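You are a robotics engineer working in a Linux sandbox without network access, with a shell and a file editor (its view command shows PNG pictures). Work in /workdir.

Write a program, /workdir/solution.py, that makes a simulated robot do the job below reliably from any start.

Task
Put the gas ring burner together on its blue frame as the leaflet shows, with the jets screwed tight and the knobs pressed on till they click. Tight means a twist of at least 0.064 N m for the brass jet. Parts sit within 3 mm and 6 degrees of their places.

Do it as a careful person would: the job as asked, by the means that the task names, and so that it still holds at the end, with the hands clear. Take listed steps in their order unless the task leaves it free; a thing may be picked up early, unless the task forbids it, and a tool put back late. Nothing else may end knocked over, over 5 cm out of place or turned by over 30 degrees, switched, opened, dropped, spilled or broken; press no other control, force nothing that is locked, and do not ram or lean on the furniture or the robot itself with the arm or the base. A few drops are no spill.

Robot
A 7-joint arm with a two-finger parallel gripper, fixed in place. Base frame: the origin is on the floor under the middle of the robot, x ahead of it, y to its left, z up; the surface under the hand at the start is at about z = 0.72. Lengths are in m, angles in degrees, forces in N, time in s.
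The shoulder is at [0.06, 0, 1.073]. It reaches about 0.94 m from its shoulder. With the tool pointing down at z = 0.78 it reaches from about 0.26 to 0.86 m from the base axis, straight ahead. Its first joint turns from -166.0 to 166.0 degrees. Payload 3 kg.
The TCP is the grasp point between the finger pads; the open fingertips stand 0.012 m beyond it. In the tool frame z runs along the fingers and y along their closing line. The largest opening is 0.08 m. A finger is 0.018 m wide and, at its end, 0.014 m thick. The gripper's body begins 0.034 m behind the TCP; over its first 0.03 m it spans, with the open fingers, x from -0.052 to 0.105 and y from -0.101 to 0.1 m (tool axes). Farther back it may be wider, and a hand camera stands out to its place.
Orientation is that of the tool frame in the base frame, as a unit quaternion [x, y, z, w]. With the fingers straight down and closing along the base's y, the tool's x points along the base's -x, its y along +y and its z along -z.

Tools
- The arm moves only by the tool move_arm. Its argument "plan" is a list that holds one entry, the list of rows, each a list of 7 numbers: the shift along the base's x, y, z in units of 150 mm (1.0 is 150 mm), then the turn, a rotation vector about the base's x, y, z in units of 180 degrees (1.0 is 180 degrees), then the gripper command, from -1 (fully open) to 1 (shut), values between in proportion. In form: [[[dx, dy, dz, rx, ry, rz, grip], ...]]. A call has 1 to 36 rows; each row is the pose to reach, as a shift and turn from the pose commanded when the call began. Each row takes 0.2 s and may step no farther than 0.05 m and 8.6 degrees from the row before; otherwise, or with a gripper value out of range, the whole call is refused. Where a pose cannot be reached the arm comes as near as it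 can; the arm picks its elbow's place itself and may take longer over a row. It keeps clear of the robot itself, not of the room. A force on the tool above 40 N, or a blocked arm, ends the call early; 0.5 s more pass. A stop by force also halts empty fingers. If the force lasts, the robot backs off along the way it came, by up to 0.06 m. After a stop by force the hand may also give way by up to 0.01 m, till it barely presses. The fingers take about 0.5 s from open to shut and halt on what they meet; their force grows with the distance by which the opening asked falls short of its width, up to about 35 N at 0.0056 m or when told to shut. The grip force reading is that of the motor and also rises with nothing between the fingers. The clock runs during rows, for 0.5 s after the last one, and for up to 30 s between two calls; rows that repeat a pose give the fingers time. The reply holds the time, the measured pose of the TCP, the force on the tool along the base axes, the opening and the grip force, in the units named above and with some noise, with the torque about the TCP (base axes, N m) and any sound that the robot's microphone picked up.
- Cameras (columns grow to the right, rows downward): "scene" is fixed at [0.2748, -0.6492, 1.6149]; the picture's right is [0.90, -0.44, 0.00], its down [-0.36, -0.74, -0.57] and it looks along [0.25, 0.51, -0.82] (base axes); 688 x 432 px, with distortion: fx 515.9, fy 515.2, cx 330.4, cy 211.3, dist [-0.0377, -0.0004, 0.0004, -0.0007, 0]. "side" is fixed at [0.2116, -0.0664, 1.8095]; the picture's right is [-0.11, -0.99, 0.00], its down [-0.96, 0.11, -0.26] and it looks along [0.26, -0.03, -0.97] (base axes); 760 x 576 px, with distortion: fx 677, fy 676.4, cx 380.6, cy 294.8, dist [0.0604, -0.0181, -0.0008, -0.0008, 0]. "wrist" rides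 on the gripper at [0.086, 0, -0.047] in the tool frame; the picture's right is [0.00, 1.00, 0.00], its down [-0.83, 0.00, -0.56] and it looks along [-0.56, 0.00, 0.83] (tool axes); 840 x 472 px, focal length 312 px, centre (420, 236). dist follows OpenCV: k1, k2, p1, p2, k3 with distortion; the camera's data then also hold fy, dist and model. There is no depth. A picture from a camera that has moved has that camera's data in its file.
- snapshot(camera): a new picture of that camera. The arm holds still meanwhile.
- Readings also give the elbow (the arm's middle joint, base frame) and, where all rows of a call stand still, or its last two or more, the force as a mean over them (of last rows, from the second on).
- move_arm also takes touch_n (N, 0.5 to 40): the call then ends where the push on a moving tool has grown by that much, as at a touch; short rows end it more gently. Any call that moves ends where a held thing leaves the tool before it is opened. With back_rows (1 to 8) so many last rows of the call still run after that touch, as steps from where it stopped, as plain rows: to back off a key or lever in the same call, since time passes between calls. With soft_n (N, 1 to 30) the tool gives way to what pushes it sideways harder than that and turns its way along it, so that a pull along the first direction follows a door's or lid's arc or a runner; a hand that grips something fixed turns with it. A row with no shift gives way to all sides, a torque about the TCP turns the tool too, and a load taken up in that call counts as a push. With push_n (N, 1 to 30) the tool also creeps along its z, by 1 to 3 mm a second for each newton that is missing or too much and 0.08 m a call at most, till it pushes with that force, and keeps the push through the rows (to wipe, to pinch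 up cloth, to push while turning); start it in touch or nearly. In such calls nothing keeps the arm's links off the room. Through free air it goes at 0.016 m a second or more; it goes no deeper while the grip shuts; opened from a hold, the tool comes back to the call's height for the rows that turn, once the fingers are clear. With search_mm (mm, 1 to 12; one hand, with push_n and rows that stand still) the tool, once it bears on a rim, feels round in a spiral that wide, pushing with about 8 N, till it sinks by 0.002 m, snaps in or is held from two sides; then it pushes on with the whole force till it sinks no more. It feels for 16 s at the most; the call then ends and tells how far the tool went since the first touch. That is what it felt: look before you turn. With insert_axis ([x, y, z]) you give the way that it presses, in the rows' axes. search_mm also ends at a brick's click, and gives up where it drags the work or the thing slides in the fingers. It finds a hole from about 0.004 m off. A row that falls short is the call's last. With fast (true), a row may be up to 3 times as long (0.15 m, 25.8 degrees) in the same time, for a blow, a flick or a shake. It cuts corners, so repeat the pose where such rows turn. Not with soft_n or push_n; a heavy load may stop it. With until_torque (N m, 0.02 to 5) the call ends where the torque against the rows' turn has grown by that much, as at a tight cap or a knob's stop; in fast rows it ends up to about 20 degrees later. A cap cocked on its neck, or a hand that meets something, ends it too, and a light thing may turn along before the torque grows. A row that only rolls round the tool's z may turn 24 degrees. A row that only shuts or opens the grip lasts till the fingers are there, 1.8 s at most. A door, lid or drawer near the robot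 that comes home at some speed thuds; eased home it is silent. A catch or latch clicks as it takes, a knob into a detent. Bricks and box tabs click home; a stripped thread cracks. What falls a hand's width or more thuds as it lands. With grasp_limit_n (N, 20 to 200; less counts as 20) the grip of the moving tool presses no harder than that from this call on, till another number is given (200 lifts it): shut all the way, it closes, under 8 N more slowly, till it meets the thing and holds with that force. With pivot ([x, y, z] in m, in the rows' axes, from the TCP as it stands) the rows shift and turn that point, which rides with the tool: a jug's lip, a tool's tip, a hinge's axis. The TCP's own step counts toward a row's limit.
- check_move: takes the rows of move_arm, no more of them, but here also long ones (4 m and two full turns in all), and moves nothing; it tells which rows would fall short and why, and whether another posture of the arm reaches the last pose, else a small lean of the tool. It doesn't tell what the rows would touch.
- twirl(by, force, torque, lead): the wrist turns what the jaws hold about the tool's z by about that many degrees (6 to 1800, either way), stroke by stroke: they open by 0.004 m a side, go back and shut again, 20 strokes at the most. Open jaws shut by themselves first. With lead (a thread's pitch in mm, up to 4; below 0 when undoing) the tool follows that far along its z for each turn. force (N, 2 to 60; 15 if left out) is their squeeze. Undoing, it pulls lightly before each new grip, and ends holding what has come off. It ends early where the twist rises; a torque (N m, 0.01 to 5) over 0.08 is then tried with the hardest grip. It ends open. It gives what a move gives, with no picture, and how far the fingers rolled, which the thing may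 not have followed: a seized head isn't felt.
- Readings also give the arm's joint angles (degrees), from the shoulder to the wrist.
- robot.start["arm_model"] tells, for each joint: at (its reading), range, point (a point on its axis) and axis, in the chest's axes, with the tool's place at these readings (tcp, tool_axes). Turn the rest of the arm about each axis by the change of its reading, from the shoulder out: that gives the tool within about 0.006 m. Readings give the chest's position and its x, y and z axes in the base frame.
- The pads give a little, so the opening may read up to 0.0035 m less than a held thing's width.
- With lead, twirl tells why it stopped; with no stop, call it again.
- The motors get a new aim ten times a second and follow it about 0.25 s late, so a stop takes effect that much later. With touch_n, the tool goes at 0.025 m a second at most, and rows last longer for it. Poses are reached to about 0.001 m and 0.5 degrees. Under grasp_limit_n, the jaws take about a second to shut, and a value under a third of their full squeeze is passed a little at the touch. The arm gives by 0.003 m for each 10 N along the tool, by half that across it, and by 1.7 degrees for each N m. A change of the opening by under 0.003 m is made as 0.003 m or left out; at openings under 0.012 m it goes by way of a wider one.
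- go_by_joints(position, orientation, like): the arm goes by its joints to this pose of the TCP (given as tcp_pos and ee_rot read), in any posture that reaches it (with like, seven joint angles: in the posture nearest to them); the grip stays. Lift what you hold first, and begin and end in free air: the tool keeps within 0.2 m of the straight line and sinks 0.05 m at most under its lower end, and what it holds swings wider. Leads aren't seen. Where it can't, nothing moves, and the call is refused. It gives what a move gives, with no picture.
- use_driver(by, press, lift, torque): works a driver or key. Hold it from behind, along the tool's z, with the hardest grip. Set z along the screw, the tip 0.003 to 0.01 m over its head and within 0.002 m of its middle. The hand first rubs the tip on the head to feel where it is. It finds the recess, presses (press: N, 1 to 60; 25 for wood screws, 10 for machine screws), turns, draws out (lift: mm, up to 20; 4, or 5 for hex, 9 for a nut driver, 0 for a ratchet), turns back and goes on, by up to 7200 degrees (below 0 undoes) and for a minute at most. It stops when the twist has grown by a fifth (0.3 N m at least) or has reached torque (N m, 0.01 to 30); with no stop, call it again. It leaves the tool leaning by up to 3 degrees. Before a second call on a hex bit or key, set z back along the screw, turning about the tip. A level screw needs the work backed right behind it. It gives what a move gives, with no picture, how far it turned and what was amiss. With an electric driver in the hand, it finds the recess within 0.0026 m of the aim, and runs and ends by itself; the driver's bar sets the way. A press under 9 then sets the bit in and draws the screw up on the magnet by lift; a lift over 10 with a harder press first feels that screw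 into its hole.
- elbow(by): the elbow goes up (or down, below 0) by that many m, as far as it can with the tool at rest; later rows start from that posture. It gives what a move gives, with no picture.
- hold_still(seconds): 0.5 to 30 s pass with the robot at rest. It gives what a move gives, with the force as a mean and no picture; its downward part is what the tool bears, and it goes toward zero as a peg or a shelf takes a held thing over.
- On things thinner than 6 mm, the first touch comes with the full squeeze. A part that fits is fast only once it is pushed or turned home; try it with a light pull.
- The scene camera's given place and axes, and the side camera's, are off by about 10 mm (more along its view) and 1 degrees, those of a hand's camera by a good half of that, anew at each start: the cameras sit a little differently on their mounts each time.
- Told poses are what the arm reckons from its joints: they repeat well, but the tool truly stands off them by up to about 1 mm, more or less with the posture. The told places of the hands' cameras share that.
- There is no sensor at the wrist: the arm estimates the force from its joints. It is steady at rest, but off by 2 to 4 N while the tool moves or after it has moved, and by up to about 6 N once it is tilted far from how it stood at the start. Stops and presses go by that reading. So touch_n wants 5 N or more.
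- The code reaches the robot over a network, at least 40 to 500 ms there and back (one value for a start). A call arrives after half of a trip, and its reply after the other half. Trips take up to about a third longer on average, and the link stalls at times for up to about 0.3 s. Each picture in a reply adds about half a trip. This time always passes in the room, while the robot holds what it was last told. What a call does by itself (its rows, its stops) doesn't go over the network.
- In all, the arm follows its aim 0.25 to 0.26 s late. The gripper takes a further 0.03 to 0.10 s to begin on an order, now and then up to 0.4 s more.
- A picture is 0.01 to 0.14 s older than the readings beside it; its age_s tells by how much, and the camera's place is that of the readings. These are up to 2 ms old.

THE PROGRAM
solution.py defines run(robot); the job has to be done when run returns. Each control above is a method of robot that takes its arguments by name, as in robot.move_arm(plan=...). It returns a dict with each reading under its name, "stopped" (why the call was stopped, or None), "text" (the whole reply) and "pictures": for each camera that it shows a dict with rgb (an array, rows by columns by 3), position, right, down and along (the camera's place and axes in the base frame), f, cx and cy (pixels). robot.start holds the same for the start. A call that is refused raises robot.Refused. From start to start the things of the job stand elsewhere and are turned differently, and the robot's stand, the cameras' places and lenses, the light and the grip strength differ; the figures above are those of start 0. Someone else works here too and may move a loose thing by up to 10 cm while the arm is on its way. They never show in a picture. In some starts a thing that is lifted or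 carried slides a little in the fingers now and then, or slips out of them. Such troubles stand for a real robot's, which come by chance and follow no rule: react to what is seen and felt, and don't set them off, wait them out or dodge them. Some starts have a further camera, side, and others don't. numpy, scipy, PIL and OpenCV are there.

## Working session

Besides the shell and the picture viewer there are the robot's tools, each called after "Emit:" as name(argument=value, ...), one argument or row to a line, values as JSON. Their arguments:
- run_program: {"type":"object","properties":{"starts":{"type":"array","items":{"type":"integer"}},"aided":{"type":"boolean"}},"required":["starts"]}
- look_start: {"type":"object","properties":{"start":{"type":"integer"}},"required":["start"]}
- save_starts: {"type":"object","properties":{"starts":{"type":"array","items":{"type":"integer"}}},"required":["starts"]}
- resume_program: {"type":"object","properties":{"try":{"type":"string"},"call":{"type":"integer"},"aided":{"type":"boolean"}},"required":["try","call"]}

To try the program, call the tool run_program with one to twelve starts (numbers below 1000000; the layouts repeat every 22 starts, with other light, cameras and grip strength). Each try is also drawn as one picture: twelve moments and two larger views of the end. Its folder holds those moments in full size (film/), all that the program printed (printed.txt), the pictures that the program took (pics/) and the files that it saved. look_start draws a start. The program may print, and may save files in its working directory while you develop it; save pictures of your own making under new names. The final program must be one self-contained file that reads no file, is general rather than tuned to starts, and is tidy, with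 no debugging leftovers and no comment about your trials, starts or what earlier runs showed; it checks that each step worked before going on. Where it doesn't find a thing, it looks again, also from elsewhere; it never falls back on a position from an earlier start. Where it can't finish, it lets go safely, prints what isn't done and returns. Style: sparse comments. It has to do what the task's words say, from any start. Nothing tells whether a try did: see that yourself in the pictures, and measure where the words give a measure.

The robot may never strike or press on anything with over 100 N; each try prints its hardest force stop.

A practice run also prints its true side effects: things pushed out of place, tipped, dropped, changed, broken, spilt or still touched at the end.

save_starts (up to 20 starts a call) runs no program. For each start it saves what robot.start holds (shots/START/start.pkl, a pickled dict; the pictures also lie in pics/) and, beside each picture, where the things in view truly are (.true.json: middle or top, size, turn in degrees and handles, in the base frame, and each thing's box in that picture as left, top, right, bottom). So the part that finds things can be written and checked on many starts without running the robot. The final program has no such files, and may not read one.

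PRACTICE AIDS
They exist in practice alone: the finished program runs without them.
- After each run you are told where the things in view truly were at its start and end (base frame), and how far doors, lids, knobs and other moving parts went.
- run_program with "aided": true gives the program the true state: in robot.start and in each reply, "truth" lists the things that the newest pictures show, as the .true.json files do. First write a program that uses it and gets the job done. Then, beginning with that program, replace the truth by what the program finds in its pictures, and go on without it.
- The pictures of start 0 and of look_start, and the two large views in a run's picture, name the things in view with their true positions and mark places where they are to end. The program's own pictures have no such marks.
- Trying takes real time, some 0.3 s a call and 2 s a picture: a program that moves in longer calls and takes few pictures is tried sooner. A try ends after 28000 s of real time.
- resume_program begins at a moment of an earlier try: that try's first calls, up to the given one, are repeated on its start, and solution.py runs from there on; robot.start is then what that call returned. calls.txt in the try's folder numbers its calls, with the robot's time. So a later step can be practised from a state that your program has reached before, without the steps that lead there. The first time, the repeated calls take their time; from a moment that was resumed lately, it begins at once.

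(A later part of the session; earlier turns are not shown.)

```bash
cd /workdir; cat src/a_geom.py src/b_arm.py src/d_shapes.py
```

```text
"""Assembles the gas ring burner on its blue frame, in the order of the leaflet."""
import contextlib
import itertools
from collections import Counter

import cv2
import numpy as np
from scipy.ndimage import median_filter
from scipy.spatial.transform import Rotation

DEBUG = True
MM = 1e-3
TABLE = 0.72
UP = np.array([0.0, 0.0, 1.0])
DOWN = np.diag([-1.0, 1.0, -1.0])


class Trouble(Exception):
    """A step did not work out; it may be tried again."""


def rot(vec):
    return cv2.Rodrigues(np.radians(np.asarray(vec, float)))[0]


def rotvec(R):
    return Rotation.from_matrix(R).as_rotvec(degrees=True)


def rx(a):
    return rot([a, 0, 0])


def ry(a):
    return rot([0, a, 0])


def rz(a):
    return rot([0, 0, a])


def wrap(a, period=360.0):
    return (a + period / 2) % period - period / 2


def heading(v):
    return float(np.degrees(np.arctan2(v[1], v[0])))


def norm(v):
    return float(np.linalg.norm(v))


def tool(yaw, tilt=0.0):
    """Tool axes for a camera that faces `yaw`; a positive tilt lifts the camera's side."""
    return rz(yaw) @ DOWN @ ry(tilt)


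class Pose:
    def __init__(self, p=(0, 0, 0), R=None):
        self.p = np.array(p, float)
        self.R = np.eye(3) if R is None else np.array(R, float)

    def __call__(self, pts):
        return np.asarray(pts, float) @ self.R.T + self.p

    def __mul__(self, other):
        return Pose(self(other.p), self.R @ other.R)

    def inv(self):
        return Pose(-self.R.T @ self.p, self.R.T)

    def shifted(self, d):
        return Pose(self.p + d, self.R)

    def raised(self, h):
        return self.shifted(h * UP)

    def withdrawn(self, h):
        """Raised, but square to the fingers' closing line."""
        return self.shifted(h * (UP - self.R[2, 1] * self.R[:, 1]))

    @property
    def yaw(self):
        return heading(self.R[:, 0])

    @property
    def lean(self):
        return float(np.degrees(np.arccos(np.clip(self.R[2, 2], -1, 1))))


def stand(x, top):
    return Pose([x[0], x[1], top], rz(x[2]))


def lathe(*profile, at=(0, 0), n=32):
    """Corners of a convex turned shape from (radius, height) pairs in mm."""
    a = np.arange(n) * 2 * np.pi / n
    rings = [np.c_[at[0] + r * np.cos(a), at[1] + r * np.sin(a), np.full(n, z)] for r, z in profile]
    return np.vstack(rings) * MM


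def block(xs, ys, zs):
    return np.array(list(itertools.product(xs, ys, zs)), float) * MM


# ---------------------------------------------------------------- the arm

class Chain:
    """The arm's kinematics, with the elbow kept upright."""

    def __init__(self, start):
        model = start["arm_model"]
        chest = Pose(start["chest position"], np.array(start["chest axes"]).T)
        self.at, self.range = np.array(model["at"]), np.array(model["range"])
        self.points, self.axes = chest(model["point"]), np.array(model["axis"]) @ chest.R.T
        self.tcp = chest * Pose(model["tcp"], np.array(model["tool_axes"]).T)
        self.shoulder = self.points[0]

    def forward(self, q):
        R, p, points, axes = np.eye(3), np.zeros(3), [], []
        for point, axis, turn in zip(self.points, self.axes, q - self.at):
            points.append(R @ point + p)
            axes.append(R @ axis)
            R = R @ rot(axis * turn)
            p = points[-1] - R @ point
        return Pose(p, R) * self.tcp, np.array(points), np.array(axes)

    def solve(self, pose, near=None, margin=5.0):
        """Joint angles for a tool pose, or None."""
        if near is None:
            q = np.array([heading(pose.p - self.shoulder), 20, 0, 110, 0, 50, 0.0])
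            q[6] = q[0] - heading(pose.R[:, 1]) + 90
        else:
            q = np.array(near, float)
            q[2] = 0
        free = [0, 1, 3, 4, 5, 6]
        for _ in range(25):
            at, points, axes = self.forward(q)
            miss = np.r_[pose.p - at.p, 0.3 * cv2.Rodrigues(pose.R @ at.R.T)[0].ravel()]
            if norm(miss) < 3e-4:
                if near is None:
                    q[6] = wrap(q[6] - self.range[6].mean()) + self.range[6].mean()
                within = np.all(q > self.range[:, 0] + margin) and np.all(q < self.range[:, 1] - margin)
                return q if within and q[3] > 36 else None
            J = np.c_[np.cross(axes, at.p - points), 0.3 * axes].T[:, free]
            step = np.degrees(np.linalg.solve(J.T @ J + 1e-4 * np.eye(6), J.T @ miss))
            q[free] += step * min(1, 30 / np.abs(step).max())
        return None

    def balls(self, q):
        """Middles and radii of balls that cover the elbow, the forearm and the wrist."""
        at, points, _ = self.forward(q)
        flange = at([0, 0, -0.15])
        forearm = np.linspace(points[3], points[4], 6)
        return np.vstack([forearm, points[6] + 0.09 * (points[6] - at.p) / norm(points[6] - at.p), flange]), \
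            np.r_[np.full(6, 0.085), 0.07, 0.05]


class Arm:
    """Moves the tool. Rows always count from the measured pose, so errors do not add up."""

    def __init__(self, robot):
        self.robot, self.chain, self.clicks = robot, Chain(robot.start), 0
        self.take(robot.start)
        self.grip = 1 - self.opening / 0.04

    def take(self, reply):
        self.reply, self.stopped = reply, reply["stopped"]
        self.pose = Pose(reply["tcp_pos"], Rotation.from_quat(reply["ee_rot"]).as_matrix())
        self.joints = np.array(reply["joint angles"], float)
        self.opening, self.force = reply["opening"], np.array(reply["ft_force"], float)
        self.clicks += any(line.startswith("heard") and "snap" in line for line in reply["text"].splitlines())
        return not self.stopped

    def rows(self, moves, **options):
        """Runs (shift, turn) rows; True if nothing stopped them."""
        grip = float(np.clip(self.grip, -1, 1))
        plan = [[*map(float, np.divide(shift, 0.15)), *map(float, np.divide(turn, 180)), grip] for shift, turn in moves]
        return self.take(self.robot.move_arm(plan=[plan], **options))

    def follow(self, path, settle=2, **options):
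        path = list(path) + [path[-1]] * settle
        origin = self.pose
        while path:
            moves = []
            while path and len(moves) < 36 and (len(moves) < 2 or norm(moves[-1][1]) < 150):
                pose = path.pop(0)
                moves.append((pose.p - origin.p, rotvec(pose.R @ origin.R.T)))
            if not self.rows(moves, **options):
                return False
            origin = pose
        return True

    def line(self, goal, step=0.03, **options):
        return self.follow(between(self.pose, goal, step), **options)

    def shift(self, d, step=0.03, **options):
        return self.line(self.pose.shifted(d), step, **options)

    def jaws(self, opening, **options):
        self.grip = 1 - opening / 0.04
        return self.rows([(np.zeros(3), np.zeros(3))], **options)

    def rest(self, seconds=0.5):
        self.take(self.robot.hold_still(seconds=seconds))


def between(a, b, step=0.03, turn=6.5):
    """Evenly spaced poses on the straight way from a to b, without a."""
    vec = rotvec(b.R @ a.R.T)
    n = int(max(norm(b.p - a.p) / step, norm(vec) / turn)) + 1
    return [Pose(a.p + (b.p - a.p) * t, rot(vec * t) @ a.R) for t in np.arange(1, n + 1) / n]


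def swing(a, b, axis, spin, step=0.03, turn=6.0):
    """Poses from a to b on an arc round the upright `axis`, with the tool turning by about `spin` degrees."""
    ra, rb = norm((a.p - axis)[:2]), norm((b.p - axis)[:2])
    start = heading(a.p - axis)
    sweep = wrap(heading(b.p - axis) - start)
    rest = rotvec(rz(-spin) @ b.R @ a.R.T)
    way = np.hypot(np.radians(sweep) * max(ra, rb), np.hypot(rb - ra, b.p[2] - a.p[2]))
    n = int(max(way / step, (abs(spin) + norm(rest)) / turn)) + 1
    return [Pose([*(axis + rz(start + sweep * t)[:, 0] * (ra + (rb - ra) * t))[:2], a.p[2] + (b.p[2] - a.p[2]) * t],
                 rz(spin * t) @ rot(rest * t) @ a.R) for t in np.arange(1, n + 1) / n]


# ---------------------------------------------------------------- shapes, in mm

class Solid:
    """A box to keep clear of; `radius` swells it sideways and `bore` is the radius of an upright hole."""

    def __init__(self, xs, ys, zs, radius=0, bore=0, pose=Pose()):
        spans = np.array([xs, ys, zs], float) * MM
        self.pose, self.half = pose * Pose(spans.mean(axis=1)), np.ptp(spans, axis=1) / 2
        self.radius, self.bore = radius * MM, bore * MM
        self.reach = norm(self.half) + self.radius

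    def distance(self, pts):
        q = self.pose.R.T @ (pts - self.pose.p).T
        x, y, z = np.abs(q) - self.half[:, None]
        side = np.sqrt(np.maximum(x, 0) ** 2 + np.maximum(y, 0) ** 2) + np.minimum(np.maximum(x, y), 0) - self.radius
        if self.bore:
            side = np.maximum(side, self.bore - np.sqrt(q[0] ** 2 + q[1] ** 2))
        return np.sqrt(np.maximum(side, 0) ** 2 + np.maximum(z, 0) ** 2) + np.minimum(np.maximum(side, z), 0)


def drum(radius, zs, at=(0, 0), bore=0):
    return Solid([at[0]] * 2, [at[1]] * 2, zs, radius, bore)


def skin(xs, ys, zs, spacing):
    """Points on the faces of a box."""
    pts = block(*[np.linspace(a, b, int(abs(b - a) / spacing) + 2) for a, b in (xs, ys, zs)])
    return pts[np.any(np.isclose(pts, pts.min(axis=0)) | np.isclose(pts, pts.max(axis=0)), axis=1)]


def slab(corners, half):
    return np.array([[x, y, z] for x, z in corners for y in (-half, half)]) * MM


CAMERA = Pose([0.0857, 0, -0.0479], Rotation.from_matrix([[0, -0.827, -0.5622], [1, 0, 0], [0, -0.5622, 0.827]]).as_matrix())
PALM = np.vstack([skin((-22, 22), (-102, 102), (-34, -50), 11), skin((-32, 32), (-104, 104), (-58, -110), 16),
                  skin((30, 75), (-8, 8), (-58, -90), 14), skin((-52, -30), (-30, 30), (-44, -100), 14),
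                  CAMERA(skin((-15, 15), (-15, 15), (-24, 0), 10)), block([105], [-15, 0, 15], [-58, -70])])
FINGER = np.vstack([skin((-9, 9), (0, 14), (-6, 12), 6), skin((-9.5, 9.5), (3, 19), (-18, -12), 7),
                    skin((-10.5, 10.5), (3, 26), (-32, -25), 8)])


def finger_points(opening):
    one = FINGER + [0, opening / 2, 0]
    return np.vstack([one, one * [1, -1, 1]])


def finger_covers(opening):
    h = opening / MM / 2
    return [cover for s in (-1, 1) for cover in (block([-9, 9.5], [s * h, s * (h + 15)], [-8, 12]),
                                                 block([-12, 12], [s * (h + 5), s * (h + 28)], [-45, -8]))]


def pad_outline(opening):
    h = opening / MM / 2
    side = slab([(8.83, 9.14), (9.09, -6.33)], h + 9.35)
    rear = slab([(-7.65, -6.33), (9.09, -6.33)], h + 7.96)
    seams = [block([-14, 14], [1 - h, h - 1], [-10, 16]), block([8.8], [-60, 60], [-5.4, -5.6])]
    return Outline([side, rear], "dark", hidden_by=seams)


class Kind:
    """What a thing looks like and what room it takes. Its origin is the middle of its foot."""

    def __init__(self, name, outlines, solids, hulls=None, mounted=None, fallen=None):
        self.name, self.solids = name, solids
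        self.outlines, self.mounted, self.fallen = outlines, mounted or outlines, fallen or outlines
        self.hulls = outlines[0].solids if hulls is None else hulls
        self.points = np.vstack(self.hulls)
        self.height = self.points[:, 2].max()
        self.radius = np.hypot(*self.points[:, :2].T).max()

    def looks(self, pose):
        return self.outlines if pose.lean < 10 else self.fallen


def hoop(inner, outer, zs, n=16):
    """A ring as convex pieces."""
    piece = np.vstack([block([inner, outer], [0], zs) @ rz(a).T for a in (0, 180 / n, 360 / n)])
    return [piece @ rz(360 * k / n).T for k in range(n)]


STUDS = [(0, 0), (0, -63), (0, 63)]
STEMS = [(-129, -36), (-129, 36)]
SOCKETS = [Pose(R=rz(a)) * Pose([0.1, 0, 0]) for a in (45, -45, 135, -135)]
BOSSES = [lathe((16.8, 0), (16.8, 9), at=(0, y)) for y in (-63, 63)]

JET = Kind("jet", [Outline([lathe((7.8, 0), (7.8, 10), n=6), lathe((6.2, 9), (6.2, 12.5), (3, 17.1), n=16)], "brass")],
           [drum(7.8, (0, 10)), drum(6, (10, 14)), drum(3.5, (14, 17))])
SLEEVE = Kind("air sleeve", [Outline([lathe((12.6, 36.4))], "any"), Outline([lathe((9, 35.6))], "dark"),
                             Outline([lathe((12.4, 0), (12.4, 34))], "any", weight=0.5, hidden_by=[lathe((12.5, 35))])],
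              [drum(12.5, (0, 36))], [lathe((12.5, 0), (12.5, 36))], fallen=[Outline([lathe((12.5, 0), (12.5, 36))], "any")])
RING = Kind("outer ring", [Outline([lathe((80.1, 9), (80.1, 24), n=64)] + BOSSES, "dark"),
                           Outline([lathe((46, 9), n=64), lathe((46, 24), n=64)], "light", overlap=True, hidden_by=BOSSES)],
            [drum(80, (0, 24), bore=46)], hoop(46, 80, (9, 24)) + BOSSES)
HEAD = Kind("inner head", [Outline([lathe((28.1, 14.2), (28.1, 24)), lathe((16.1, 0), (16.1, 14.2))], "dark")],
            [drum(28, (14, 24)), drum(16, (0, 14))], mounted=[Outline([lathe((28.1, 14.2), (28.1, 24))], "any")])
SMALL_CROWN = Kind("small crown", [Outline([lathe((23.8, 0), (23.8, 15.2), (21.7, 16.5))], "brass")], [drum(24, (0, 17))],
                   mounted=[Outline([lathe((23.8, 6), (23.8, 15.2), (21.7, 16.5))], "brass")])


def crown_outlines(low):
    return [Outline([lathe((76.2, low), (76.2, 13.3), (73, 17), n=64)], "brass"),
            Outline([lathe((51.2, low), n=64), lathe((51.2, 13.3), n=64), lathe((54, 17), n=64)], "no brass", overlap=True)]


LARGE_CROWN = Kind("large crown", crown_outlines(0), [drum(76, (0, 17), bore=51)], hoop(51, 76, (0, 17)), crown_outlines(6))
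SUPPORT = Kind("pan support", [Outline([slab([(-10, 0), (10, 0), (-10, 80), (10, 76), (6, 80)], 3.85),
                                        slab([(-46, 80), (-46, 74.5), (-10, 64.7), (-10, 80)], 3.85)], "dark")],
               [Solid((-10, 10), (-4, 4), (0, 80)), Solid((-46, -10), (-4, 4), (65, 80))])
KNOB = Kind("knob", [Outline([lathe((15.3, 0), (15.8, 18.6), (13.8, 22))], "red")], [drum(16, (0, 22))])

SOCKET_WALLS = [socket(block([-15.4, 15.4], [-9.4, 9.4], [2, 43])) for socket in SOCKETS]
FRAME = Kind("frame",
             [Outline([lathe((101.7, 18), (101.7, 20.5), n=64), block([-149.3, -109], [-59.3, 59.3], [3, 27.6]),
                       block([-110, -80], [-44.8, 44.8], [18, 20])] + SOCKET_WALLS, "cool", weight=0.1)]
             + [Outline([lathe((8.6, 22), (8.6, 26.5), (7.6, 28), at=at), lathe((2.8, 28), (2.8, 35), (2.1, 36), at=at, n=16)],
                        "warm") for at in STUDS]
             + [Outline([lathe((9, 30.8), (9, 34.1), at=at), lathe((3.5, 34), (3.5, 45), (2.8, 46), at=at, n=16)], "brass")
                for at in STEMS]
             + [Outline([socket(block([-10.35, 10.35], [-4.35, 4.35], [41.9]))], "dark") for socket in SOCKETS],
             [drum(102, (0, 22)), Solid((-150, -100), (-60, 60), (0, 32)), Solid((-136, -122), (-92, -60), (0, 24))]
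             + [drum(3.5, (0, 46), at) for at in STEMS] + [drum(3, (0, 36), at) for at in STUDS]
             + [Solid((-15.5, 15.5), (-9.5, 9.5), (0, 43), pose=socket) for socket in SOCKETS],
             [lathe((102, 0), (102, 22)), block([-150, -109], [-60, 60], [0, 32]), block([-110, -80], [-45, 45], [0, 20]),
              block([-136, -122], [-93, -60], [8, 24])] + SOCKET_WALLS + [lathe((5, 32), (5, 47), at=at, n=8) for at in STEMS])

SLOTS = [Pose([0, y * MM, 0.008]) for y in (65.5, 21.8, -21.8, -65.5)]
RACK = Kind("rack", [Outline([block([-54.5, 23.8], [-84, 84], [0, 7.7])]
                             + [slot(block([-15.3, 15.3], [-9.5, 9.5], [0, 17.5])) for slot in SLOTS], "warm",
                             hidden_by=[slot(h) for slot in SLOTS for h in SUPPORT.hulls])],
            [Solid((-55, 24), (-85, 85), (0, 8))] + [Solid((-16, 16), (-10, 10), (0, 19), pose=slot) for slot in SLOTS])
LEAFLET = Kind("leaflet", [Outline([slab([(0, 5), (185, 242.5)], 210.5)], "light")],
               [Solid((0, 200), (-213, 213), (0, 305), pose=Pose([-0.004, 0, 0], ry(38)))])

# The bench, in the axes of the frame as it is found: where the job's parts may lie, and what is to be left alone.
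WORKTOP = (-410, 380), (-400, 608)
FIXTURES = [Solid((-900, 900), (606, 900), (-100, 1200)), Solid((378, 900), (-1500, 900), (-100, 1200)),
            Solid((-900, 60), (560, 610), (170, 215)), Solid((-900, 60), (590, 610), (170, 1200)),
            Solid((39, 87), (-560, -389), (0, 28)), Solid((48, 78), (-560, -402), (0, 105)),
            drum(13, (0, 13), (-100, -415)), drum(13, (0, 13), (-29, -415)), drum(44, (0, 28), (-63, -498)),
            Solid((-130, 400), (-1500, -548), (0, 60)), Solid((150, 400), (-1500, -540), (0, 250))]
STRANGERS = [lathe((14, 0), (14, 14), at=(x, -415), n=12) for x in (-100, -29)] + \
    [block([37, 89], [-560, -387], [0, 30]), lathe((45, 0), (45, 29), at=(-63, -498), n=16)]


class Seat:
    """Where a part belongs, in the frame's axes; it starts to go in `entry` mm higher."""

    def __init__(self, kind, pose, height, entry, turns=range(0, 360, 15)):
        self.kind, self.pose, self.entry, self.turns = kind, pose.raised(height * MM), entry * MM, turns


SEATS = ([Seat(JET, Pose([x * MM, y * MM, 0]), 28, 8) for x, y in STUDS]
         + [Seat(SLEEVE, Pose([x * MM, y * MM, 0]), 22, 23) for x, y in STUDS]
         + [Seat(RING, Pose(), 49, 9, (0, 180)), Seat(HEAD, Pose(), 49, 9),
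            Seat(SMALL_CROWN, Pose(), 67, 6), Seat(LARGE_CROWN, Pose(), 67, 6)]
         + [Seat(SUPPORT, socket, 23, 20, (0,)) for socket in SOCKETS]
         + [Seat(KNOB, Pose([x * MM, y * MM, 0]), 34, 12.3) for x, y in STEMS])
PARTS = Counter(seat.kind for seat in SEATS)
BY_SIZE = RING, LARGE_CROWN, RACK, SUPPORT, HEAD, SMALL_CROWN, KNOB, SLEEVE, JET
LYING = np.array([[0, 0, 1], [1, 0, 0], [0, 1, 0]], float)


def lying(kind, at, along, side=0):
    """A part on its side with its middle over a point and its top toward `along`."""
    R = rz(along) @ LYING @ rz(side)
    return Pose(at - R[:, 2] * kind.height / 2 - (kind.points @ R[2]).min() * UP, R)


def rests(kind, at):
    """The poses in which a part may be found with its middle over a point."""
    if kind is JET:
        return [lying(kind, at, a) for a in range(0, 360, 45)] + [Pose(at, rz(a)) for a in (0, 20, 40)]
    return [Pose(at)]


def end_for_end(kind, pose):
    return pose * Pose([0, 0, kind.height], rx(180))


def levelled(kind, pose, top):
    """The nearest pose in which a part stands or lies flat; on the worktop if it is about that low."""
    middle = pose([0, 0, kind.height / 2])
    low = pose(kind.points)[:, 2].min()
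    flat = at_rest(kind, pose, top)
    return flat.raised(middle[2] - flat([0, 0, kind.height / 2])[2]) if low > top + 0.004 else flat


def at_rest(kind, pose, top):
    """The pose in which a part comes to rest when it is let go on a level top."""
    at = np.r_[pose([0, 0, kind.height / 2])[:2], top]
    if pose.lean < 35:
        return Pose([*pose.p[:2], top], rz(pose.yaw))
    if pose.lean > 145:
        return end_for_end(kind, Pose(at, rz(pose.yaw)))
    return lying(kind, at, heading(pose.R[:, 2]), 180 * (kind is SUPPORT and pose.R[2, 1] < 0))
```

```bash
cd /workdir; cat src/e_bench.py src/g_grasps.py
```

```text
# ---------------------------------------------------------------- what stands where, and ways round it

class Thing:
    def __init__(self, kind, pose):
        self.kind, self.pose = kind, pose
        self.seat, self.done, self.tumbled = None, False, False

    def hulls(self):
        return [self.pose(h) for h in self.kind.hulls]

    @property
    def middle(self):
        return self.pose([0, 0, self.kind.height / 2])

    @property
    def foot(self):
        return np.r_[self.middle[:2], self.pose(self.kind.points)[:, 2].min()]


class Grasp:
    """The tool's pose in a part's axes, the part's width there and the opening to come with."""

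    def __init__(self, hand, width, gap, cost):
        self.hand, self.width, self.gap, self.cost = hand, width * MM, gap * MM, cost


class Bench:
    def __init__(self, arm):
        self.arm, self.chain = arm, arm.chain
        self.frame = self.origin = None
        self.things = []
        self.held = self.in_hand = None

    @property
    def top(self):
        return self.origin.p[2]

    @property
    def floor(self):
        """How low the hand may travel; it keeps high while a part is not accounted for."""
        return self.top + (0.13 if self.missing() else 0.04)

    def all(self, kind):
        return [t for t in self.things if t.kind is kind]

    def loose(self, kind=None):
        return [t for t in self.things if t.kind in PARTS and t.seat is None and t is not self.held and kind in (None, t.kind)]

    def mounted(self):
        return [t for t in self.things if t.seat]

    def lacks(self, kind):
        return max(0, PARTS.get(kind, 1) - len(self.all(kind)))

    def missing(self):
        return [kind for kind in PARTS if self.lacks(kind)]

    def move_frame(self, pose):
        before, self.frame.pose = self.frame.pose, stand([*pose.p[:2], pose.yaw], self.top)
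        for thing in self.mounted():
            thing.pose = self.frame.pose * before.inv() * thing.pose

    def distance(self, pts, skip=(), most=0.03):
        """How far each point is from the nearest thing other than the worktop."""
        middle = pts.mean(axis=0)
        reach = np.linalg.norm(pts - middle, axis=1).max() + most
        groups = [(t.pose, t.kind.solids) for t in self.things if t is not self.held and t not in skip]
        nearest = np.full(len(pts), most)
        for pose, solids in groups + [(self.origin, FIXTURES)]:
            centre = (middle - pose.p) @ pose.R
            near = [s for s in solids if norm(centre - s.pose.p) < reach + s.reach]
            if near:
                own = (pts - pose.p) @ pose.R
                for solid in near:
                    nearest = np.minimum(nearest, solid.distance(own))
        return nearest

    def room(self, hand, opening, skip=(), load=False):
        """The hand's least clearance; the palm, and a carried part, count as 3 mm larger."""
        fingers = hand(finger_points(opening))
        if fingers[:, 2].min() < self.top + 0.8 * MM:
            return -1.0
        bulk = hand(np.vstack([PALM, self.in_hand(self.held.kind.points)]) if load else PALM)
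        d = self.distance(np.vstack([fingers, bulk]), skip)
        return min(d[:len(fingers)].min(), d[len(fingers):].min() - 3 * MM, bulk[:, 2].min() - self.top - 3 * MM)

    def posture(self, hand, near=None):
        """Joint angles for a pose, if the arm reaches it with its links clear."""
        q = self.chain.solve(hand, near)
        if q is None or self.origin is None:
            return q
        middles, radii = self.chain.balls(q)
        own = self.origin.inv()(middles)
        gaps = [s.distance(own) for s in FIXTURES] + [own[:, 2]]
        gaps += [t.kind.solids[0].distance(t.pose.inv()(middles)) for t in self.all(LEAFLET)]
        return q if np.all(np.min(gaps, axis=0) > radii) else None

    def access(self, hand, opening, skip=(), rise=0.09):
        """The least clearance on the way straight down to a pose; below zero if there is no way."""
        least = 1.0
        for h in np.linspace(0, rise, 4):
            least = min(least, self.room(hand.withdrawn(h), opening, skip))
            if least < 1 * MM:
                return -1.0
        q = self.posture(hand)
        if q is None or self.posture(hand.raised(rise), q) is None:
            return -1.0
        return least

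    def twist(self, hand):
        """What it costs that the wrist is turned away from the arm's own direction."""
        return abs(wrap(heading(hand.R[:, 1]) - 110 - heading(hand.p - self.chain.shoulder))) / 120

    def plan(self, thing, grasps, goals):
        """The cheapest grasp that can take a part and leave it at one of goals(grasp), and that goal; or None."""
        best, least, rooms = None, np.inf, {}
        for grasp in sorted(grasps, key=lambda g: g.cost + self.twist(thing.pose * g.hand)):
            hand = thing.pose * grasp.hand
            cost = grasp.cost + self.twist(hand)
            if cost > least - 0.3:
                break
            room = self.access(hand, grasp.gap)
            if room < 0:
                continue
            cost += 0.5 * max(0, 5 - room / MM)
            for extra, goal in goals(grasp):
                if cost + extra >= least:
                    break
                there = goal * grasp.hand
                key = tuple(np.round(np.r_[there.p / MM, 50 * there.R.ravel()]) + 0.0)
                if key not in rooms:
                    rooms[key] = self.access(there, grasp.width + 3 * MM, [thing])
                room = rooms[key]
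                total = cost + extra + 0.3 * max(0, 3 - room / MM)
                if room > 0 and total < least:
                    best, least = (grasp, goal, total), total
        return best

    def free_spots(self, thing, most=8):
        """Places on the worktop with room round them and within easy reach, the handiest first."""
        size, frame = thing.kind.radius, self.origin
        spots = frame(block(np.arange(WORKTOP[0][0] + 60 + size / MM, 80, 20), np.arange(-350, 520, 20), [0]))
        free = self.distance(spots + 0.01 * UP, [thing], 0.2) - size
        headroom = self.distance(spots + 0.04 * UP, [thing], 0.2)
        out = np.linalg.norm((spots - self.chain.shoulder)[:, :2], axis=1)
        way = np.linalg.norm(spots - thing.middle, axis=1) + np.linalg.norm(spots - frame.p, axis=1)
        cost = way + 8 * np.maximum(0, 0.08 - free) + 6 * np.maximum(0, 0.14 - headroom) + 8 * np.maximum(0, abs(out - 0.52) - 0.08)
        if thing.kind is SUPPORT:
            cost += 20 * np.maximum(0, 0.14 - free) + 20 * np.maximum(0, 0.25 - np.linalg.norm(spots - frame.p, axis=1))
        found = []
        for k in np.argsort(cost):
            if len(found) < most and free[k] > 0.025 and 0.38 < out[k] < 0.72 and all(norm(spots[k] - s) > 0.035 for s in found):
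                found.append(spots[k])
        return found

    def blockers(self, thing, grasps):
        """The fewest loose parts that would have to go for one of the grasps to have room."""
        near = [t for t in self.loose() if t is not thing and norm(t.middle - thing.middle) < 0.15 + t.kind.radius]
        best, least = [], np.inf
        for grasp in grasps:
            hand = thing.pose * grasp.hand
            room = self.access(hand, grasp.gap, near)
            if room > 2 * MM:
                those = [t for t in near if self.access(hand, grasp.gap, [o for o in near if o is not t]) < 0]
                cost = sum(2 if t.kind is SUPPORT else 1 for t in those) - min(room, 0.005) / 0.01
                if those and cost < least:
                    best, least = those, cost
        return best

    def leg(self, start, q, goal, openings):
        """Up, across and down from `start` (with the joint angles q) to `goal`, as low as is safe."""
        end = self.posture(goal)
        if end is None:
            return None
        spin = (end[0] - q[0] - q[2] * np.cos(np.radians(q[1]))) - (end[6] - q[6])
        direct = heading((goal.R @ start.R.T)[:, 0] - np.cross(UP, (goal.R @ start.R.T)[:, 1]))
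        spin += wrap(direct - spin)

        def room(pose):
            return min(self.room(pose, o, load=bool(self.held)) for o in openings)

        for level in self.floor + np.array([0, 0.03, 0.06, 0.09, 0.12, 0.16, 0.21, 0.27, 0.34]):
            a, b = (pose.raised(max(0.0, level - pose.p[2])) for pose in (start, goal))
            across = swing(a, b, self.chain.shoulder, spin)
            wanted = min(0.015, room(a) - MM, room(b) - MM)
            if wanted < 0.008 and norm(a.p - b.p) + abs(spin) * MM > 0.03:
                continue
            fine = swing(a, b, self.chain.shoulder, spin, 0.015, 6.0)
            if all(room(p) >= wanted for p in fine) and all(self.posture(p) is not None for p in across[1:-1]):
                up = between(start, a) if a.p[2] > start.p[2] else []
                return up + across + (between(b, goal) if b.p[2] > goal.p[2] else [])
        return None

    def stopovers(self, start, goal):
        """Poses in easy reach, by way of which the hand may get from one awkward pose to another."""
        shoulder = self.chain.shoulder
        for height, out, (here, turned) in itertools.product((0.16, 0.25), (0.55, 0.45), itertools.product((start, goal), repeat=2)):
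            bearing = heading(here.p - shoulder)
            place = np.r_[(shoulder + out * rz(bearing)[:, 0])[:2], self.top + height]
            yaw = heading(turned.R[:, 1]) - 90 - heading(turned.p - shoulder)
            yield Pose(place, tool(bearing + yaw))
            yield Pose(place, rz(bearing - heading(turned.p - shoulder)) @ turned.R)

    def route(self, goal, opening=None, roundabout=False):
        start, q = self.arm.pose, self.arm.joints
        openings = {self.arm.opening} if opening is None else {self.arm.opening, opening}
        path = self.leg(start, q, goal, openings)
        for stopover in self.stopovers(start, goal) if roundabout and not path else ():
            first = self.leg(start, q, stopover, openings)
            second = first and self.leg(stopover, self.posture(stopover), goal, openings)
            if second:
                return first + second
        return path


# ---------------------------------------------------------------- ways to hold the parts

AROUND = range(0, 360, 15)
LEANS = (0, -10, 10, -20, 20, -30, 30, -40, 42)
# For an upright part: its width, the height of the pinch and how far the fingertips reach under that.
WAISTS = {SLEEVE: (25, 27, 10), HEAD: (56, 20, 6), SMALL_CROWN: (47.6, 12, 4.5), KNOB: (31, 13, 9)}
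# For a fallen part: widths, and the heights at which it has them.
GIRTHS = {JET: [(15.2, 5)], SLEEVE: [(25, 22)], HEAD: [(56, 19), (32, 4)], SMALL_CROWN: [(47.6, 10)], KNOB: [(31, 12)]}
# The lean from which a part still rights itself.
RIGHTS_ITSELF = {JET: 28, SLEEVE: 19, HEAD: 12, SMALL_CROWN: 25, KNOB: 28, RING: 4, LARGE_CROWN: 4, SUPPORT: 1.5}


def pinch(point, R, below, x=0.0):
    """The tool with `point` (mm) at `x` across the pads and the fingers' lowest corner `below` mm under it."""
    depth = 12 * abs(R[2, 2]) + 9 * abs(R[2, 0])
    z = (below - depth - R[2, 0] * x) / R[2, 2]
    return Pose((np.array(point) - R @ [x, 0, z]) * MM, R)


def low_pinch(thing, point, R):
    """The tool in a part's axes, pinching one of its points (mm) with the fingertips just over its lowest."""
    point = thing.pose(np.multiply(point, MM)) / MM
    height = point[2] - thing.pose(thing.kind.points)[:, 2].min() / MM
    return thing.pose.inv() * pinch(point, R, np.clip(height - 1.8, 2.2, 8), -4.9 * R[2, 0])


def both_gaps(hands, width):
    """Each (hand, cost) with a roomy opening and, for tight places, a narrow one."""
    return [Grasp(hand, width, width + play, cost + extra) for hand, cost in hands for play, extra in ((14, 0), (7, 0.2))]


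def mounting_grasps(kind):
    """Grasps with which an upright part can be mounted, in its own axes."""
    if kind in (RING, LARGE_CROWN):
        middle, width, z, below = (63, 34, 16, 8) if kind is RING else (63.7, 25, 11, 3.4)
        return both_gaps([(Pose(R=rz(a)) * pinch((0, middle, z), tool(yaw, tilt), below), abs(tilt) / 5)
                          for a in AROUND for yaw in (0, 180) for tilt in (0, -10, 10, -20)], width)
    if kind is SUPPORT:
        return both_gaps([(pinch((-3, 0, 70), tool(yaw, tilt), 11), abs(tilt) / 10) for yaw in (0, 180) for tilt in LEANS], 8)
    if kind is JET:
        return both_gaps([(pinch((0, 0, 6), tool(yaw), 4.2), 0) for yaw in range(0, 360, 60)], 13.5)
    width, z, below = WAISTS[kind]
    return both_gaps([(pinch((0, 0, z), tool(yaw, tilt), below), abs(tilt) / 10) for yaw in AROUND for tilt in LEANS], width)


def from_above(R):
    return R[2, 2] < -0.62 and abs(R[2, 1]) < 0.6


def support_grasps(thing, by_edges, by_faces, on_pads):
    """Pinches of a fallen pan support's (x, z) points at (x, z) places on the pads, square to it or with the hand level."""
    pose, low, grasps = thing.pose, thing.foot[2] / MM, []
    for (x, z), axis, width in [(p, 2, 10) if p[0] < -10 else (p, 0, 20) for p in by_edges] + [(p, 1, 8) for p in by_faces]:
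        point, hands = pose([x * MM, 0, z * MM]) / MM, []
        for line in (pose.R[:, axis], -pose.R[:, axis]):
            slope = np.degrees(np.arcsin(np.clip(line[2], -1, 1)))
            for roll, tilt in itertools.product({slope, 0} if abs(slope) > 5 else [slope], range(-45, 46, 15)):
                R = rz(heading(line) - 90) @ rx(roll) @ tool(0, tilt)
                for across, along in on_pads if from_above(R) and abs(slope - roll) < 35 else ():
                    lowest = pinch(point, R, point[2] - low - 1.8, across).p / MM
                    along = max(along, (point - lowest) @ R[:, 2])
                    cost = np.hypot(x + 6, z - 48) / 20 + abs(roll) / 20 + abs(slope - roll) / 10 + np.hypot(across, along) / 10
                    if along < 12.6:
                        hands.append((pose.inv() * Pose((point - R @ [across, 0, along]) * MM, R), cost))
        grasps += both_gaps(hands, width) + [Grasp(hand, width, width + 24, cost + 0.4) for hand, cost in hands]
    return grasps


def handling_grasps(thing):
    """Grasps that will do to move a part or to stand it up, in its own axes."""
    kind, pose = thing.kind, thing.pose

    def hands(point, yaws, tilts, cost=0.0):
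        return [(low_pinch(thing, point, tool(yaw, tilt)), cost + abs(tilt) / 50) for yaw in yaws for tilt in tilts]

    if kind is JET and pose.lean < 10:
        return both_gaps(hands((0, 0, 6), pose.yaw + np.arange(0, 360, 60), LEANS), 13.5)
    grasps = [g for g in mounting_grasps(kind) if kind is not JET and from_above(pose.R @ g.hand.R)]
    if pose.lean < 10:
        return grasps
    along = heading(pose.R[:, 2])
    for width, z in GIRTHS.get(kind, ()):
        yaws = (along, along + 180) if pose.lean < 170 else AROUND
        grasps += both_gaps(hands((0, 0, z), yaws, (55, 50, 45, 40, 35, 20, 10, 0, -10, -20, -25, -30, -35)), width)
    if kind in GIRTHS and abs(pose.lean - 90) < 25:
        grasps += both_gaps(hands((0, 0, kind.height / MM / 2), (along + 90, along - 90), LEANS, 1.0), kind.height / MM)
    if kind is SUPPORT:
        grasps += support_grasps(thing, [(0, 46), (0, 38)], [(0, 70), (0, 45)], [(0, 2), (-8, 6), (8, 6)])
    return grasps


def tight_grasps(thing):
    """A close-meshed choice of grasps, for a small part that is hemmed in."""
    ways = [(tool(yaw, tilt), 1 + abs(tilt) / 50) for yaw in range(0, 360, 5) for tilt in range(-30, 46, 5)]
    if thing.kind is JET:
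        return [Grasp(low_pinch(thing, (0, 0, 7), R), 16.5, 27, cost) for R, cost in ways]
    if thing.kind is SUPPORT:
        post, arm = range(5, 80, 10), [(-40, 77), (-30, 75.5), (-20, 74)]
        return support_grasps(thing, [(0, z) for z in post] + arm, list(itertools.product((-6, 6), post)) + arm,
                              [(0, 3), (0, 9), (-8, 8), (8, 8), (0, 12.5), (-5, 12.5), (5, 12.5)])
    if thing.kind not in WAISTS or thing.pose.lean > 10:
        return []
    width, z, below = WAISTS[thing.kind]
    point = (0, 0, z + 4 * (thing.kind is SLEEVE))
    return [Grasp(pinch(point, R, below, -4.9 * R[2, 0]), width, width + 7, cost) for R, cost in ways]


def landing(kind, in_hand, spot, R):
    """A held part's pose as it comes down on a spot, with the tool's axes R and the fingertips clear."""
    part = Pose(R=R) * in_hand
    low = min(part(kind.points)[:, 2].min() - 0.5 * MM, (finger_points(0.02) @ R.T)[:, 2].min() - 1.6 * MM)
    return Pose([spot[0], spot[1], spot[2] + part.p[2] - low], part.R)


def leaving_tilts(kind, grasp):
    """The best tilts of the tool to let go at, with their cost: under 6 the part ends upright, else on its side."""
    in_hand, ways = grasp.hand.inv(), []
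    upright = np.degrees(np.arctan2(in_hand.R[0, 2], -in_hand.R[2, 2]))
    for tilt in [upright, wrap(upright + 90), wrap(upright - 90), *range(-40, 64, 4)]:
        goal = landing(kind, in_hand, np.zeros(3), tool(0, tilt))
        if -50 < tilt < 66 and (goal * grasp.hand)(PALM)[:, 2].min() > 4.5 * MM:
            ways.append((goal.lean / 20 if goal.lean < RIGHTS_ITSELF[kind] else 6 + abs(goal.lean - 89) / 4, tilt))
    return sorted(ways)[:3]
```

```bash
cd /workdir; cat src/h_survey.py src/i_handle.py
```

```text
# ---------------------------------------------------------------- getting about and finding things

SURVEY = [(-200, -200), (50, -270), (60, 380), (-210, 300)]


class Scout:
    def __init__(self, robot):
        self.arm = Arm(robot)
        self.bench = Bench(self.arm)
        self.eyes = Eyes(self.arm, self.bench)

    def bearing(self, point):
        return heading(point - self.arm.chain.shoulder)

    def travel(self, goal, opening=None):
        arm, bench = self.arm, self.bench
        path = bench.route(goal, opening, roundabout=True)
        if path is None:
            raise Trouble("no free way")
        if opening is not None:
            arm.grip = 1 - opening / 0.04
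        if not arm.follow(path):
            raise Trouble(f"the arm was stopped: {arm.stopped}")
        upright = arm.chain.solve(arm.pose)
        if upright is not None and norm(arm.chain.forward(upright)[1][3] - arm.reply["elbow"]) > 0.07:
            arm.take(arm.robot.elbow(by=0.3))
        if norm(arm.pose.p - goal.p) > 3 * MM and not (arm.line(goal) and norm(arm.pose.p - goal.p) < 5 * MM):
            raise Trouble("the arm fell short")

    def view_of(self, target, distance, turn=0, tilt=0, opening=None):
        """A picture of a point from about that far, turned by about `turn` from the arm's own direction."""
        bench = self.bench
        ways = itertools.product((1, 1.2, 1.45, 1.8), (0, -25, 25, -50, 50, -90, 90), (0, -12, 12, -25, 25, -40))
        ways = sorted(ways, key=lambda w: 100 * (w[0] - 1) + abs(w[1]) / 2 + abs(w[2]))
        for k, (far, swerve, lean) in enumerate(ways[:40] + ways):
            R = tool(self.bearing(target) + turn + swerve, tilt + lean)
            hand = Pose(target - R @ (CAMERA.p + far * distance * CAMERA.R[:, 2]), R)
            if hand.p[2] > max(bench.floor, bench.top + 0.06) and bench.access(hand, 0.08, rise=0.05) > 0.012 and bench.route(hand, opening, k >= 40):
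                self.travel(hand, opening)
                return self.eyes.look()
        raise Trouble("no place to look from")

    def find_frame(self, views):
        arm, eyes = self.arm, self.eyes
        for turn in (0, 0, -40, 40, -80, 80):
            middle = spot_frame(views)
            if middle is None:
                arm.line(Pose(arm.pose.p, tool(self.bearing(arm.pose.p) + turn, -10)))
                views = [View(arm.robot.snapshot(camera="scene")["pictures"]["scene"]), eyes.look()]
                continue
            yaw = self.bearing(middle)
            goal = Pose(middle - rz(yaw)[:, 0] * 0.12 + 0.27 * UP, tool(yaw, 15))
            arm.follow(swing(arm.pose, goal, arm.chain.shoulder, wrap(yaw + 90 - heading(arm.pose.R[:, 1]))))
            views = [eyes.look()]
            middle = spot_frame(views)
            if middle is not None:
                frame = Thing(FRAME, Pose(middle))
                fits = [eyes.measure(frame, views, Pose(middle, rz(a)), (8, 8, 0, 0, 0, 10), (16, 10, 6, 3), FRAME.outlines[:1])
                        for a in range(0, 360, 15)]
                best = max(fits, key=lambda f: f.share)
                if best.share > 0.7:
                    frame.pose = best.pose
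                    return frame, views[0]
        raise Trouble("the blue frame is not to be seen")

    def get_bearings(self):
        """Finds the frame and the camera's true seat; gives pictures of the whole worktop."""
        arm, bench, eyes = self.arm, self.bench, self.eyes
        first = eyes.wrist_view(arm.robot.start)
        if eyes.find_pads(first):
            first.cam = first.hand * eyes.mount
        fixed = [View(pic) for name, pic in arm.robot.start["pictures"].items() if name != "wrist"]
        bench.frame, overview = self.find_frame(fixed + [first])
        bench.origin = bench.frame.pose
        bench.things = [bench.frame] + [Thing(LEAFLET, bench.origin * Pose([0.12, y, 0])) for y in (-0.14, 0.14)]
        views = [overview] + self.survey()
        middle = bench.frame.pose([-0.04, 0, 0.03])
        views += [self.view_of(middle, 0.22, turn, tilt) for turn, tilt in ((85, 10), (0, -10), (-75, 10))]
        arm.jaws(0.016)
        narrow = eyes.look()
        if eyes.calibrate(views, [first, overview, views[-1], narrow]).share < 0.6:
            raise Trouble("the frame's outline does not fit the pictures")
        for view in views:
            view.cam = view.hand * eyes.mount
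        eyes.find_leaflet(views)
        return views

    def survey(self, shift=(0, 0), turn=0):
        return [self.view_of(self.bench.origin([*np.add(at, shift) * MM, 0]), 0.34, turn, 15, 0.08) for at in SURVEY]


# ---------------------------------------------------------------- taking parts up and setting them down

class Handler(Scout):
    def __init__(self, robot):
        super().__init__(robot)
        self.width, self.lost_at, self.setbacks = 0.0, None, 0

    def lose(self, thing, why="is not where it was", near=None):
        """Forgets a part, so that it is looked for afresh."""
        self.lost_at = thing.middle if near is None else near
        self.bench.things.remove(thing)
        return Trouble(f"the {thing.kind.name} {why}")

    def take_stock(self, views):
        """Forgets the loose things that the pictures should show and do not; True if there are none."""
        bench, eyes, all_there = self.bench, self.eyes, True
        for thing in bench.loose() + bench.all(RACK):
            if sum(eyes.sight(v, thing) for v in views) > 4:
                fit = eyes.settle(thing, views, doubt=4, turn=False)
                if fit.share < 0.35:
                    if DEBUG: print('  gone', thing.kind.name, np.round(thing.middle, 3), self.arm.robot.versus(thing.kind, thing.pose, views[0]))
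                    self.lose(thing)
                    all_there = False
                elif fit.share > 0.8 and len(views) > 1:
                    thing.pose = fit.pose
        return all_there

    def inspect(self, thing, grasp):
        """Measures a part from just short of the grasp; True if it is about where it was thought to be."""
        bench, eyes, hand = self.bench, self.eyes, thing.pose * grasp.hand
        stands = [hand.shifted(way * far) for far in (0.07, 0.1, 0.14) for way in (-hand.R[:, 2], UP)]
        stands = [p for p in stands if bench.room(p, grasp.gap) > 0.005 and bench.posture(p) is not None]
        if stands:
            self.travel(stands[0], grasp.gap)
            view = eyes.look()
        else:
            view = self.view_of(thing.middle, 0.18, opening=grasp.gap)
        guesses = [thing.pose] + (rests(JET, thing.foot) if thing.kind is JET else [])
        fit = eyes.settle(thing, [view], guesses, turn=False)
        if DEBUG: print('  inspect', thing.kind.name, np.round((fit.pose([0, 0, thing.kind.height / 2]) - thing.middle) / MM, 1), 'share %.2f n %d err %.2f' % (fit.share, fit.count, fit.error), self.arm.robot.versus(thing.kind, fit.pose, view))
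        if not fit.sound:
            fit = eyes.settle(thing, [self.view_of(thing.middle, 0.2, 0, 10, 0.08)], guesses, turn=False)
            if DEBUG: print('  again %.2f' % fit.share)
        if not fit.sound:
            raise self.lose(thing)
        before, thing.pose = thing.pose, fit.pose
        if thing.tumbled:
            thing.pose = eyes.right_way(thing, [view])
        if not self.setbacks and not self.take_stock([view]):
            raise Trouble("something has been moved")
        return norm(before.p - thing.pose.p) < 0.008 and norm(before.R[:, 2] - thing.pose.R[:, 2]) < 0.3

    def still_there(self, thing):
        view = self.eyes.look()
        fit = self.eyes.settle(thing, [view], doubt=2, turn=False)
        if DEBUG: print('  close', np.round((fit.pose.p - thing.pose.p) / MM, 1), '%.2f %d' % (fit.share, fit.count), 'sight %.1f' % self.eyes.sight(view, thing), self.arm.robot.versus(thing.kind, fit.pose, view))
        return not self.eyes.sight(view, thing) or fit.share > 0.5 and norm(fit.pose.p - thing.pose.p) < 3 * MM

    def pick(self, thing, planner):
        """Takes a part up as planner(thing) says, and gives the goal of that plan."""
        plan = planner(thing)
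        for wary in (True, True, False, False):
            if not plan:
                break
            steady = self.inspect(thing, plan[0])
            plan = planner(thing)
            if plan and steady:
                grasp, goal, _ = plan
                self.travel((thing.pose * grasp.hand).withdrawn(0.025), grasp.gap)
                if not wary or self.still_there(thing):
                    self.take(thing, grasp)
                    return goal
        raise Trouble(f"the {thing.kind.name} cannot be taken as it lies")

    def take(self, thing, grasp):
        arm, bench, hand = self.arm, self.bench, thing.pose * grasp.hand
        if not self.descend(hand):
            arm.line(arm.pose.withdrawn(0.04))
            raise self.lose(thing, "was not reached by the fingers")
        arm.jaws(0)
        if DEBUG: print('  shut %.1f of %.1f' % (arm.opening / MM, grasp.width / MM), 'tilt %.0f roll %.0f' % tuple(np.degrees(np.arcsin(hand.R[2, :2]))), 'grip', arm.reply['grip_force'], 'off', np.round((arm.pose.p - hand.p) / MM, 1))
        if abs(arm.opening - grasp.width) > 3.5 * MM:
            arm.jaws(max(grasp.gap, arm.opening + 4 * MM))
            arm.line(arm.pose.withdrawn(0.04))
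            raise self.lose(thing, "was missed by the fingers")
        bench.held, bench.in_hand, self.width = thing, grasp.hand.inv(), arm.opening
        bench.in_hand.p += (arm.pose.inv() * hand).p * [1, 0, 1]
        if not arm.shift(0.03 * UP, step=0.015):
            raise Trouble(f"the {thing.kind.name} did not come up: {arm.stopped}")

    def descend(self, hand, force=8):
        """Goes to a pose, ready to stop at a touch; True if it got there."""
        for more in (0, 3):
            if self.arm.line(hand, step=0.005, touch_n=force + more) or norm(self.arm.pose.p - hand.p) < 1.2 * MM:
                return True
            if DEBUG: print('  touch %.1f above' % ((self.arm.pose.p - hand.p)[2] / MM), self.arm.stopped[:60], self.arm.force)
        return False

    def holding(self):
        return self.bench.held is not None and self.arm.opening > self.width - 4 * MM

    def check_grip(self, view):
        """Brings what is known of the held part's place between the pads up to date."""
        bench = self.bench
        if not self.holding():
            raise Trouble(f"the {bench.held.kind.name} has slipped out")
        fits = [self.eyes.measure_held(view, *doubt) for doubt in ((0.1, 0.4, 0.3), (4, 0.4, 1), (4, 3, 6))]
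        if DEBUG: print('  held', *['%s %.2f/%.2f' % (np.round(f.x[[0, 2, 4]] * [1e3, 1e3, 1], 1), f.share, f.error) for f in fits], self.arm.robot.versus(bench.held.kind, self.arm.pose * bench.in_hand, view))
        best = fits[int(np.argmax([f.quality - penalty for f, penalty in zip(fits, (0, 0.12, 0.25))]))]
        if best.sound:
            bench.in_hand = best.pose

    def release(self, rise=0.06):
        arm, bench = self.arm, self.bench
        thing, hand = bench.held, arm.pose
        gaps = [self.width + play * MM for play in (12, 8, 5)]
        gap = next((g for g in gaps if bench.room(hand, g) > 2 * MM), self.width + 3.4 * MM)
        thing.pose, bench.held = hand * bench.in_hand, None
        arm.jaws(gap)
        hooked = any(bench.room(hand.raised(h), gap) < 0 for h in (0.008, 0.016, 0.024))
        clear = hand.shifted(-0.025 * hand.R[:, 2]) if hooked else hand.raised(0.016)
        arm.follow(between(arm.pose, clear, 0.008) + between(clear, clear.raised(rise - 0.016)))

    def resting_goals(self, thing):
        """For each grasp, places to leave a part: upright where that can be done, else where it can be stood up next."""
        bench, kind = self.bench, thing.kind
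        spots, known, righting = bench.free_spots(thing), {}, {}

        def can_be_stood(pose):
            side, key = pose.R[2, 1] > 0, tuple(np.round(np.r_[pose.p / 0.02, 4 * pose.R.ravel()]) + 0.0)
            if side not in righting:
                righting[side] = [g for g in handling_grasps(Thing(kind, pose))[::2] if any(c < 6 for c, _ in leaving_tilts(kind, g))]
            if key not in known:
                known[key] = all(any(bench.access(Pose(pose.p, rz(off) @ pose.R) * g.hand, g.gap, [thing]) > 3 * MM
                                     for g in righting[side]) for off in (0, -8, 8, -16, 16))
            return known[key]

        def goals(grasp):
            ways = itertools.product(leaving_tilts(kind, grasp), range(-180, 180, 30), range(len(spots)))
            for cost, k, tilt, swerve in sorted((c + abs(s) / 100 + k / 6, k, t, s) for (c, t), s, k in ways)[:120]:
                goal = landing(kind, grasp.hand.inv(), spots[k], tool(self.bearing(spots[k]) + swerve, tilt))
                if goal.lean < 35 or can_be_stood(at_rest(kind, goal, bench.top)):
                    yield cost, goal
        return goals

    def moving_plan(self, thing):
        bench, goals = self.bench, self.resting_goals(thing)
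        return bench.plan(thing, handling_grasps(thing), goals) or bench.plan(thing, tight_grasps(thing), goals)

    def next_to_move(self, things):
        """One of the parts, if it can be moved; else a neighbour that is in its way."""
        for thing in things:
            if self.moving_plan(thing):
                return thing
        for thing in things:
            for other in self.bench.blockers(thing, handling_grasps(thing) + tight_grasps(thing)):
                if self.moving_plan(other):
                    return other
        raise self.lose(things[0], "cannot be got at")

    def set_down(self, goal):
        arm, bench = self.arm, self.bench
        thing, hand = bench.held, goal * bench.in_hand.inv()
        self.travel(hand.raised(0.02))
        self.check_grip(self.eyes.look())
        if goal.lean < 2:
            hand = goal * bench.in_hand.inv()
        hand = landing(thing.kind, bench.in_hand, np.r_[goal.p[:2], bench.top], hand.R) * bench.in_hand.inv()
        self.descend(hand, 7)
        if not self.holding():
            raise Trouble(f"the {thing.kind.name} has slipped out")
        self.release(0.04)
        thing.pose = at_rest(thing.kind, thing.pose, bench.top)

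    def put_aside(self):
        """Leaves the held part on a free spot of the worktop."""
        bench = self.bench
        thing, grasp = bench.held, Grasp(bench.in_hand.inv(), self.width / MM, 0, 0)
        for _, goal in self.resting_goals(thing)(grasp):
            hand = goal * grasp.hand
            if bench.access(hand, self.width + 3 * MM) > 0 and bench.route(hand.raised(0.02), roundabout=True):
                return self.set_down(goal)
        raise Trouble(f"no place to leave the {thing.kind.name}")
```

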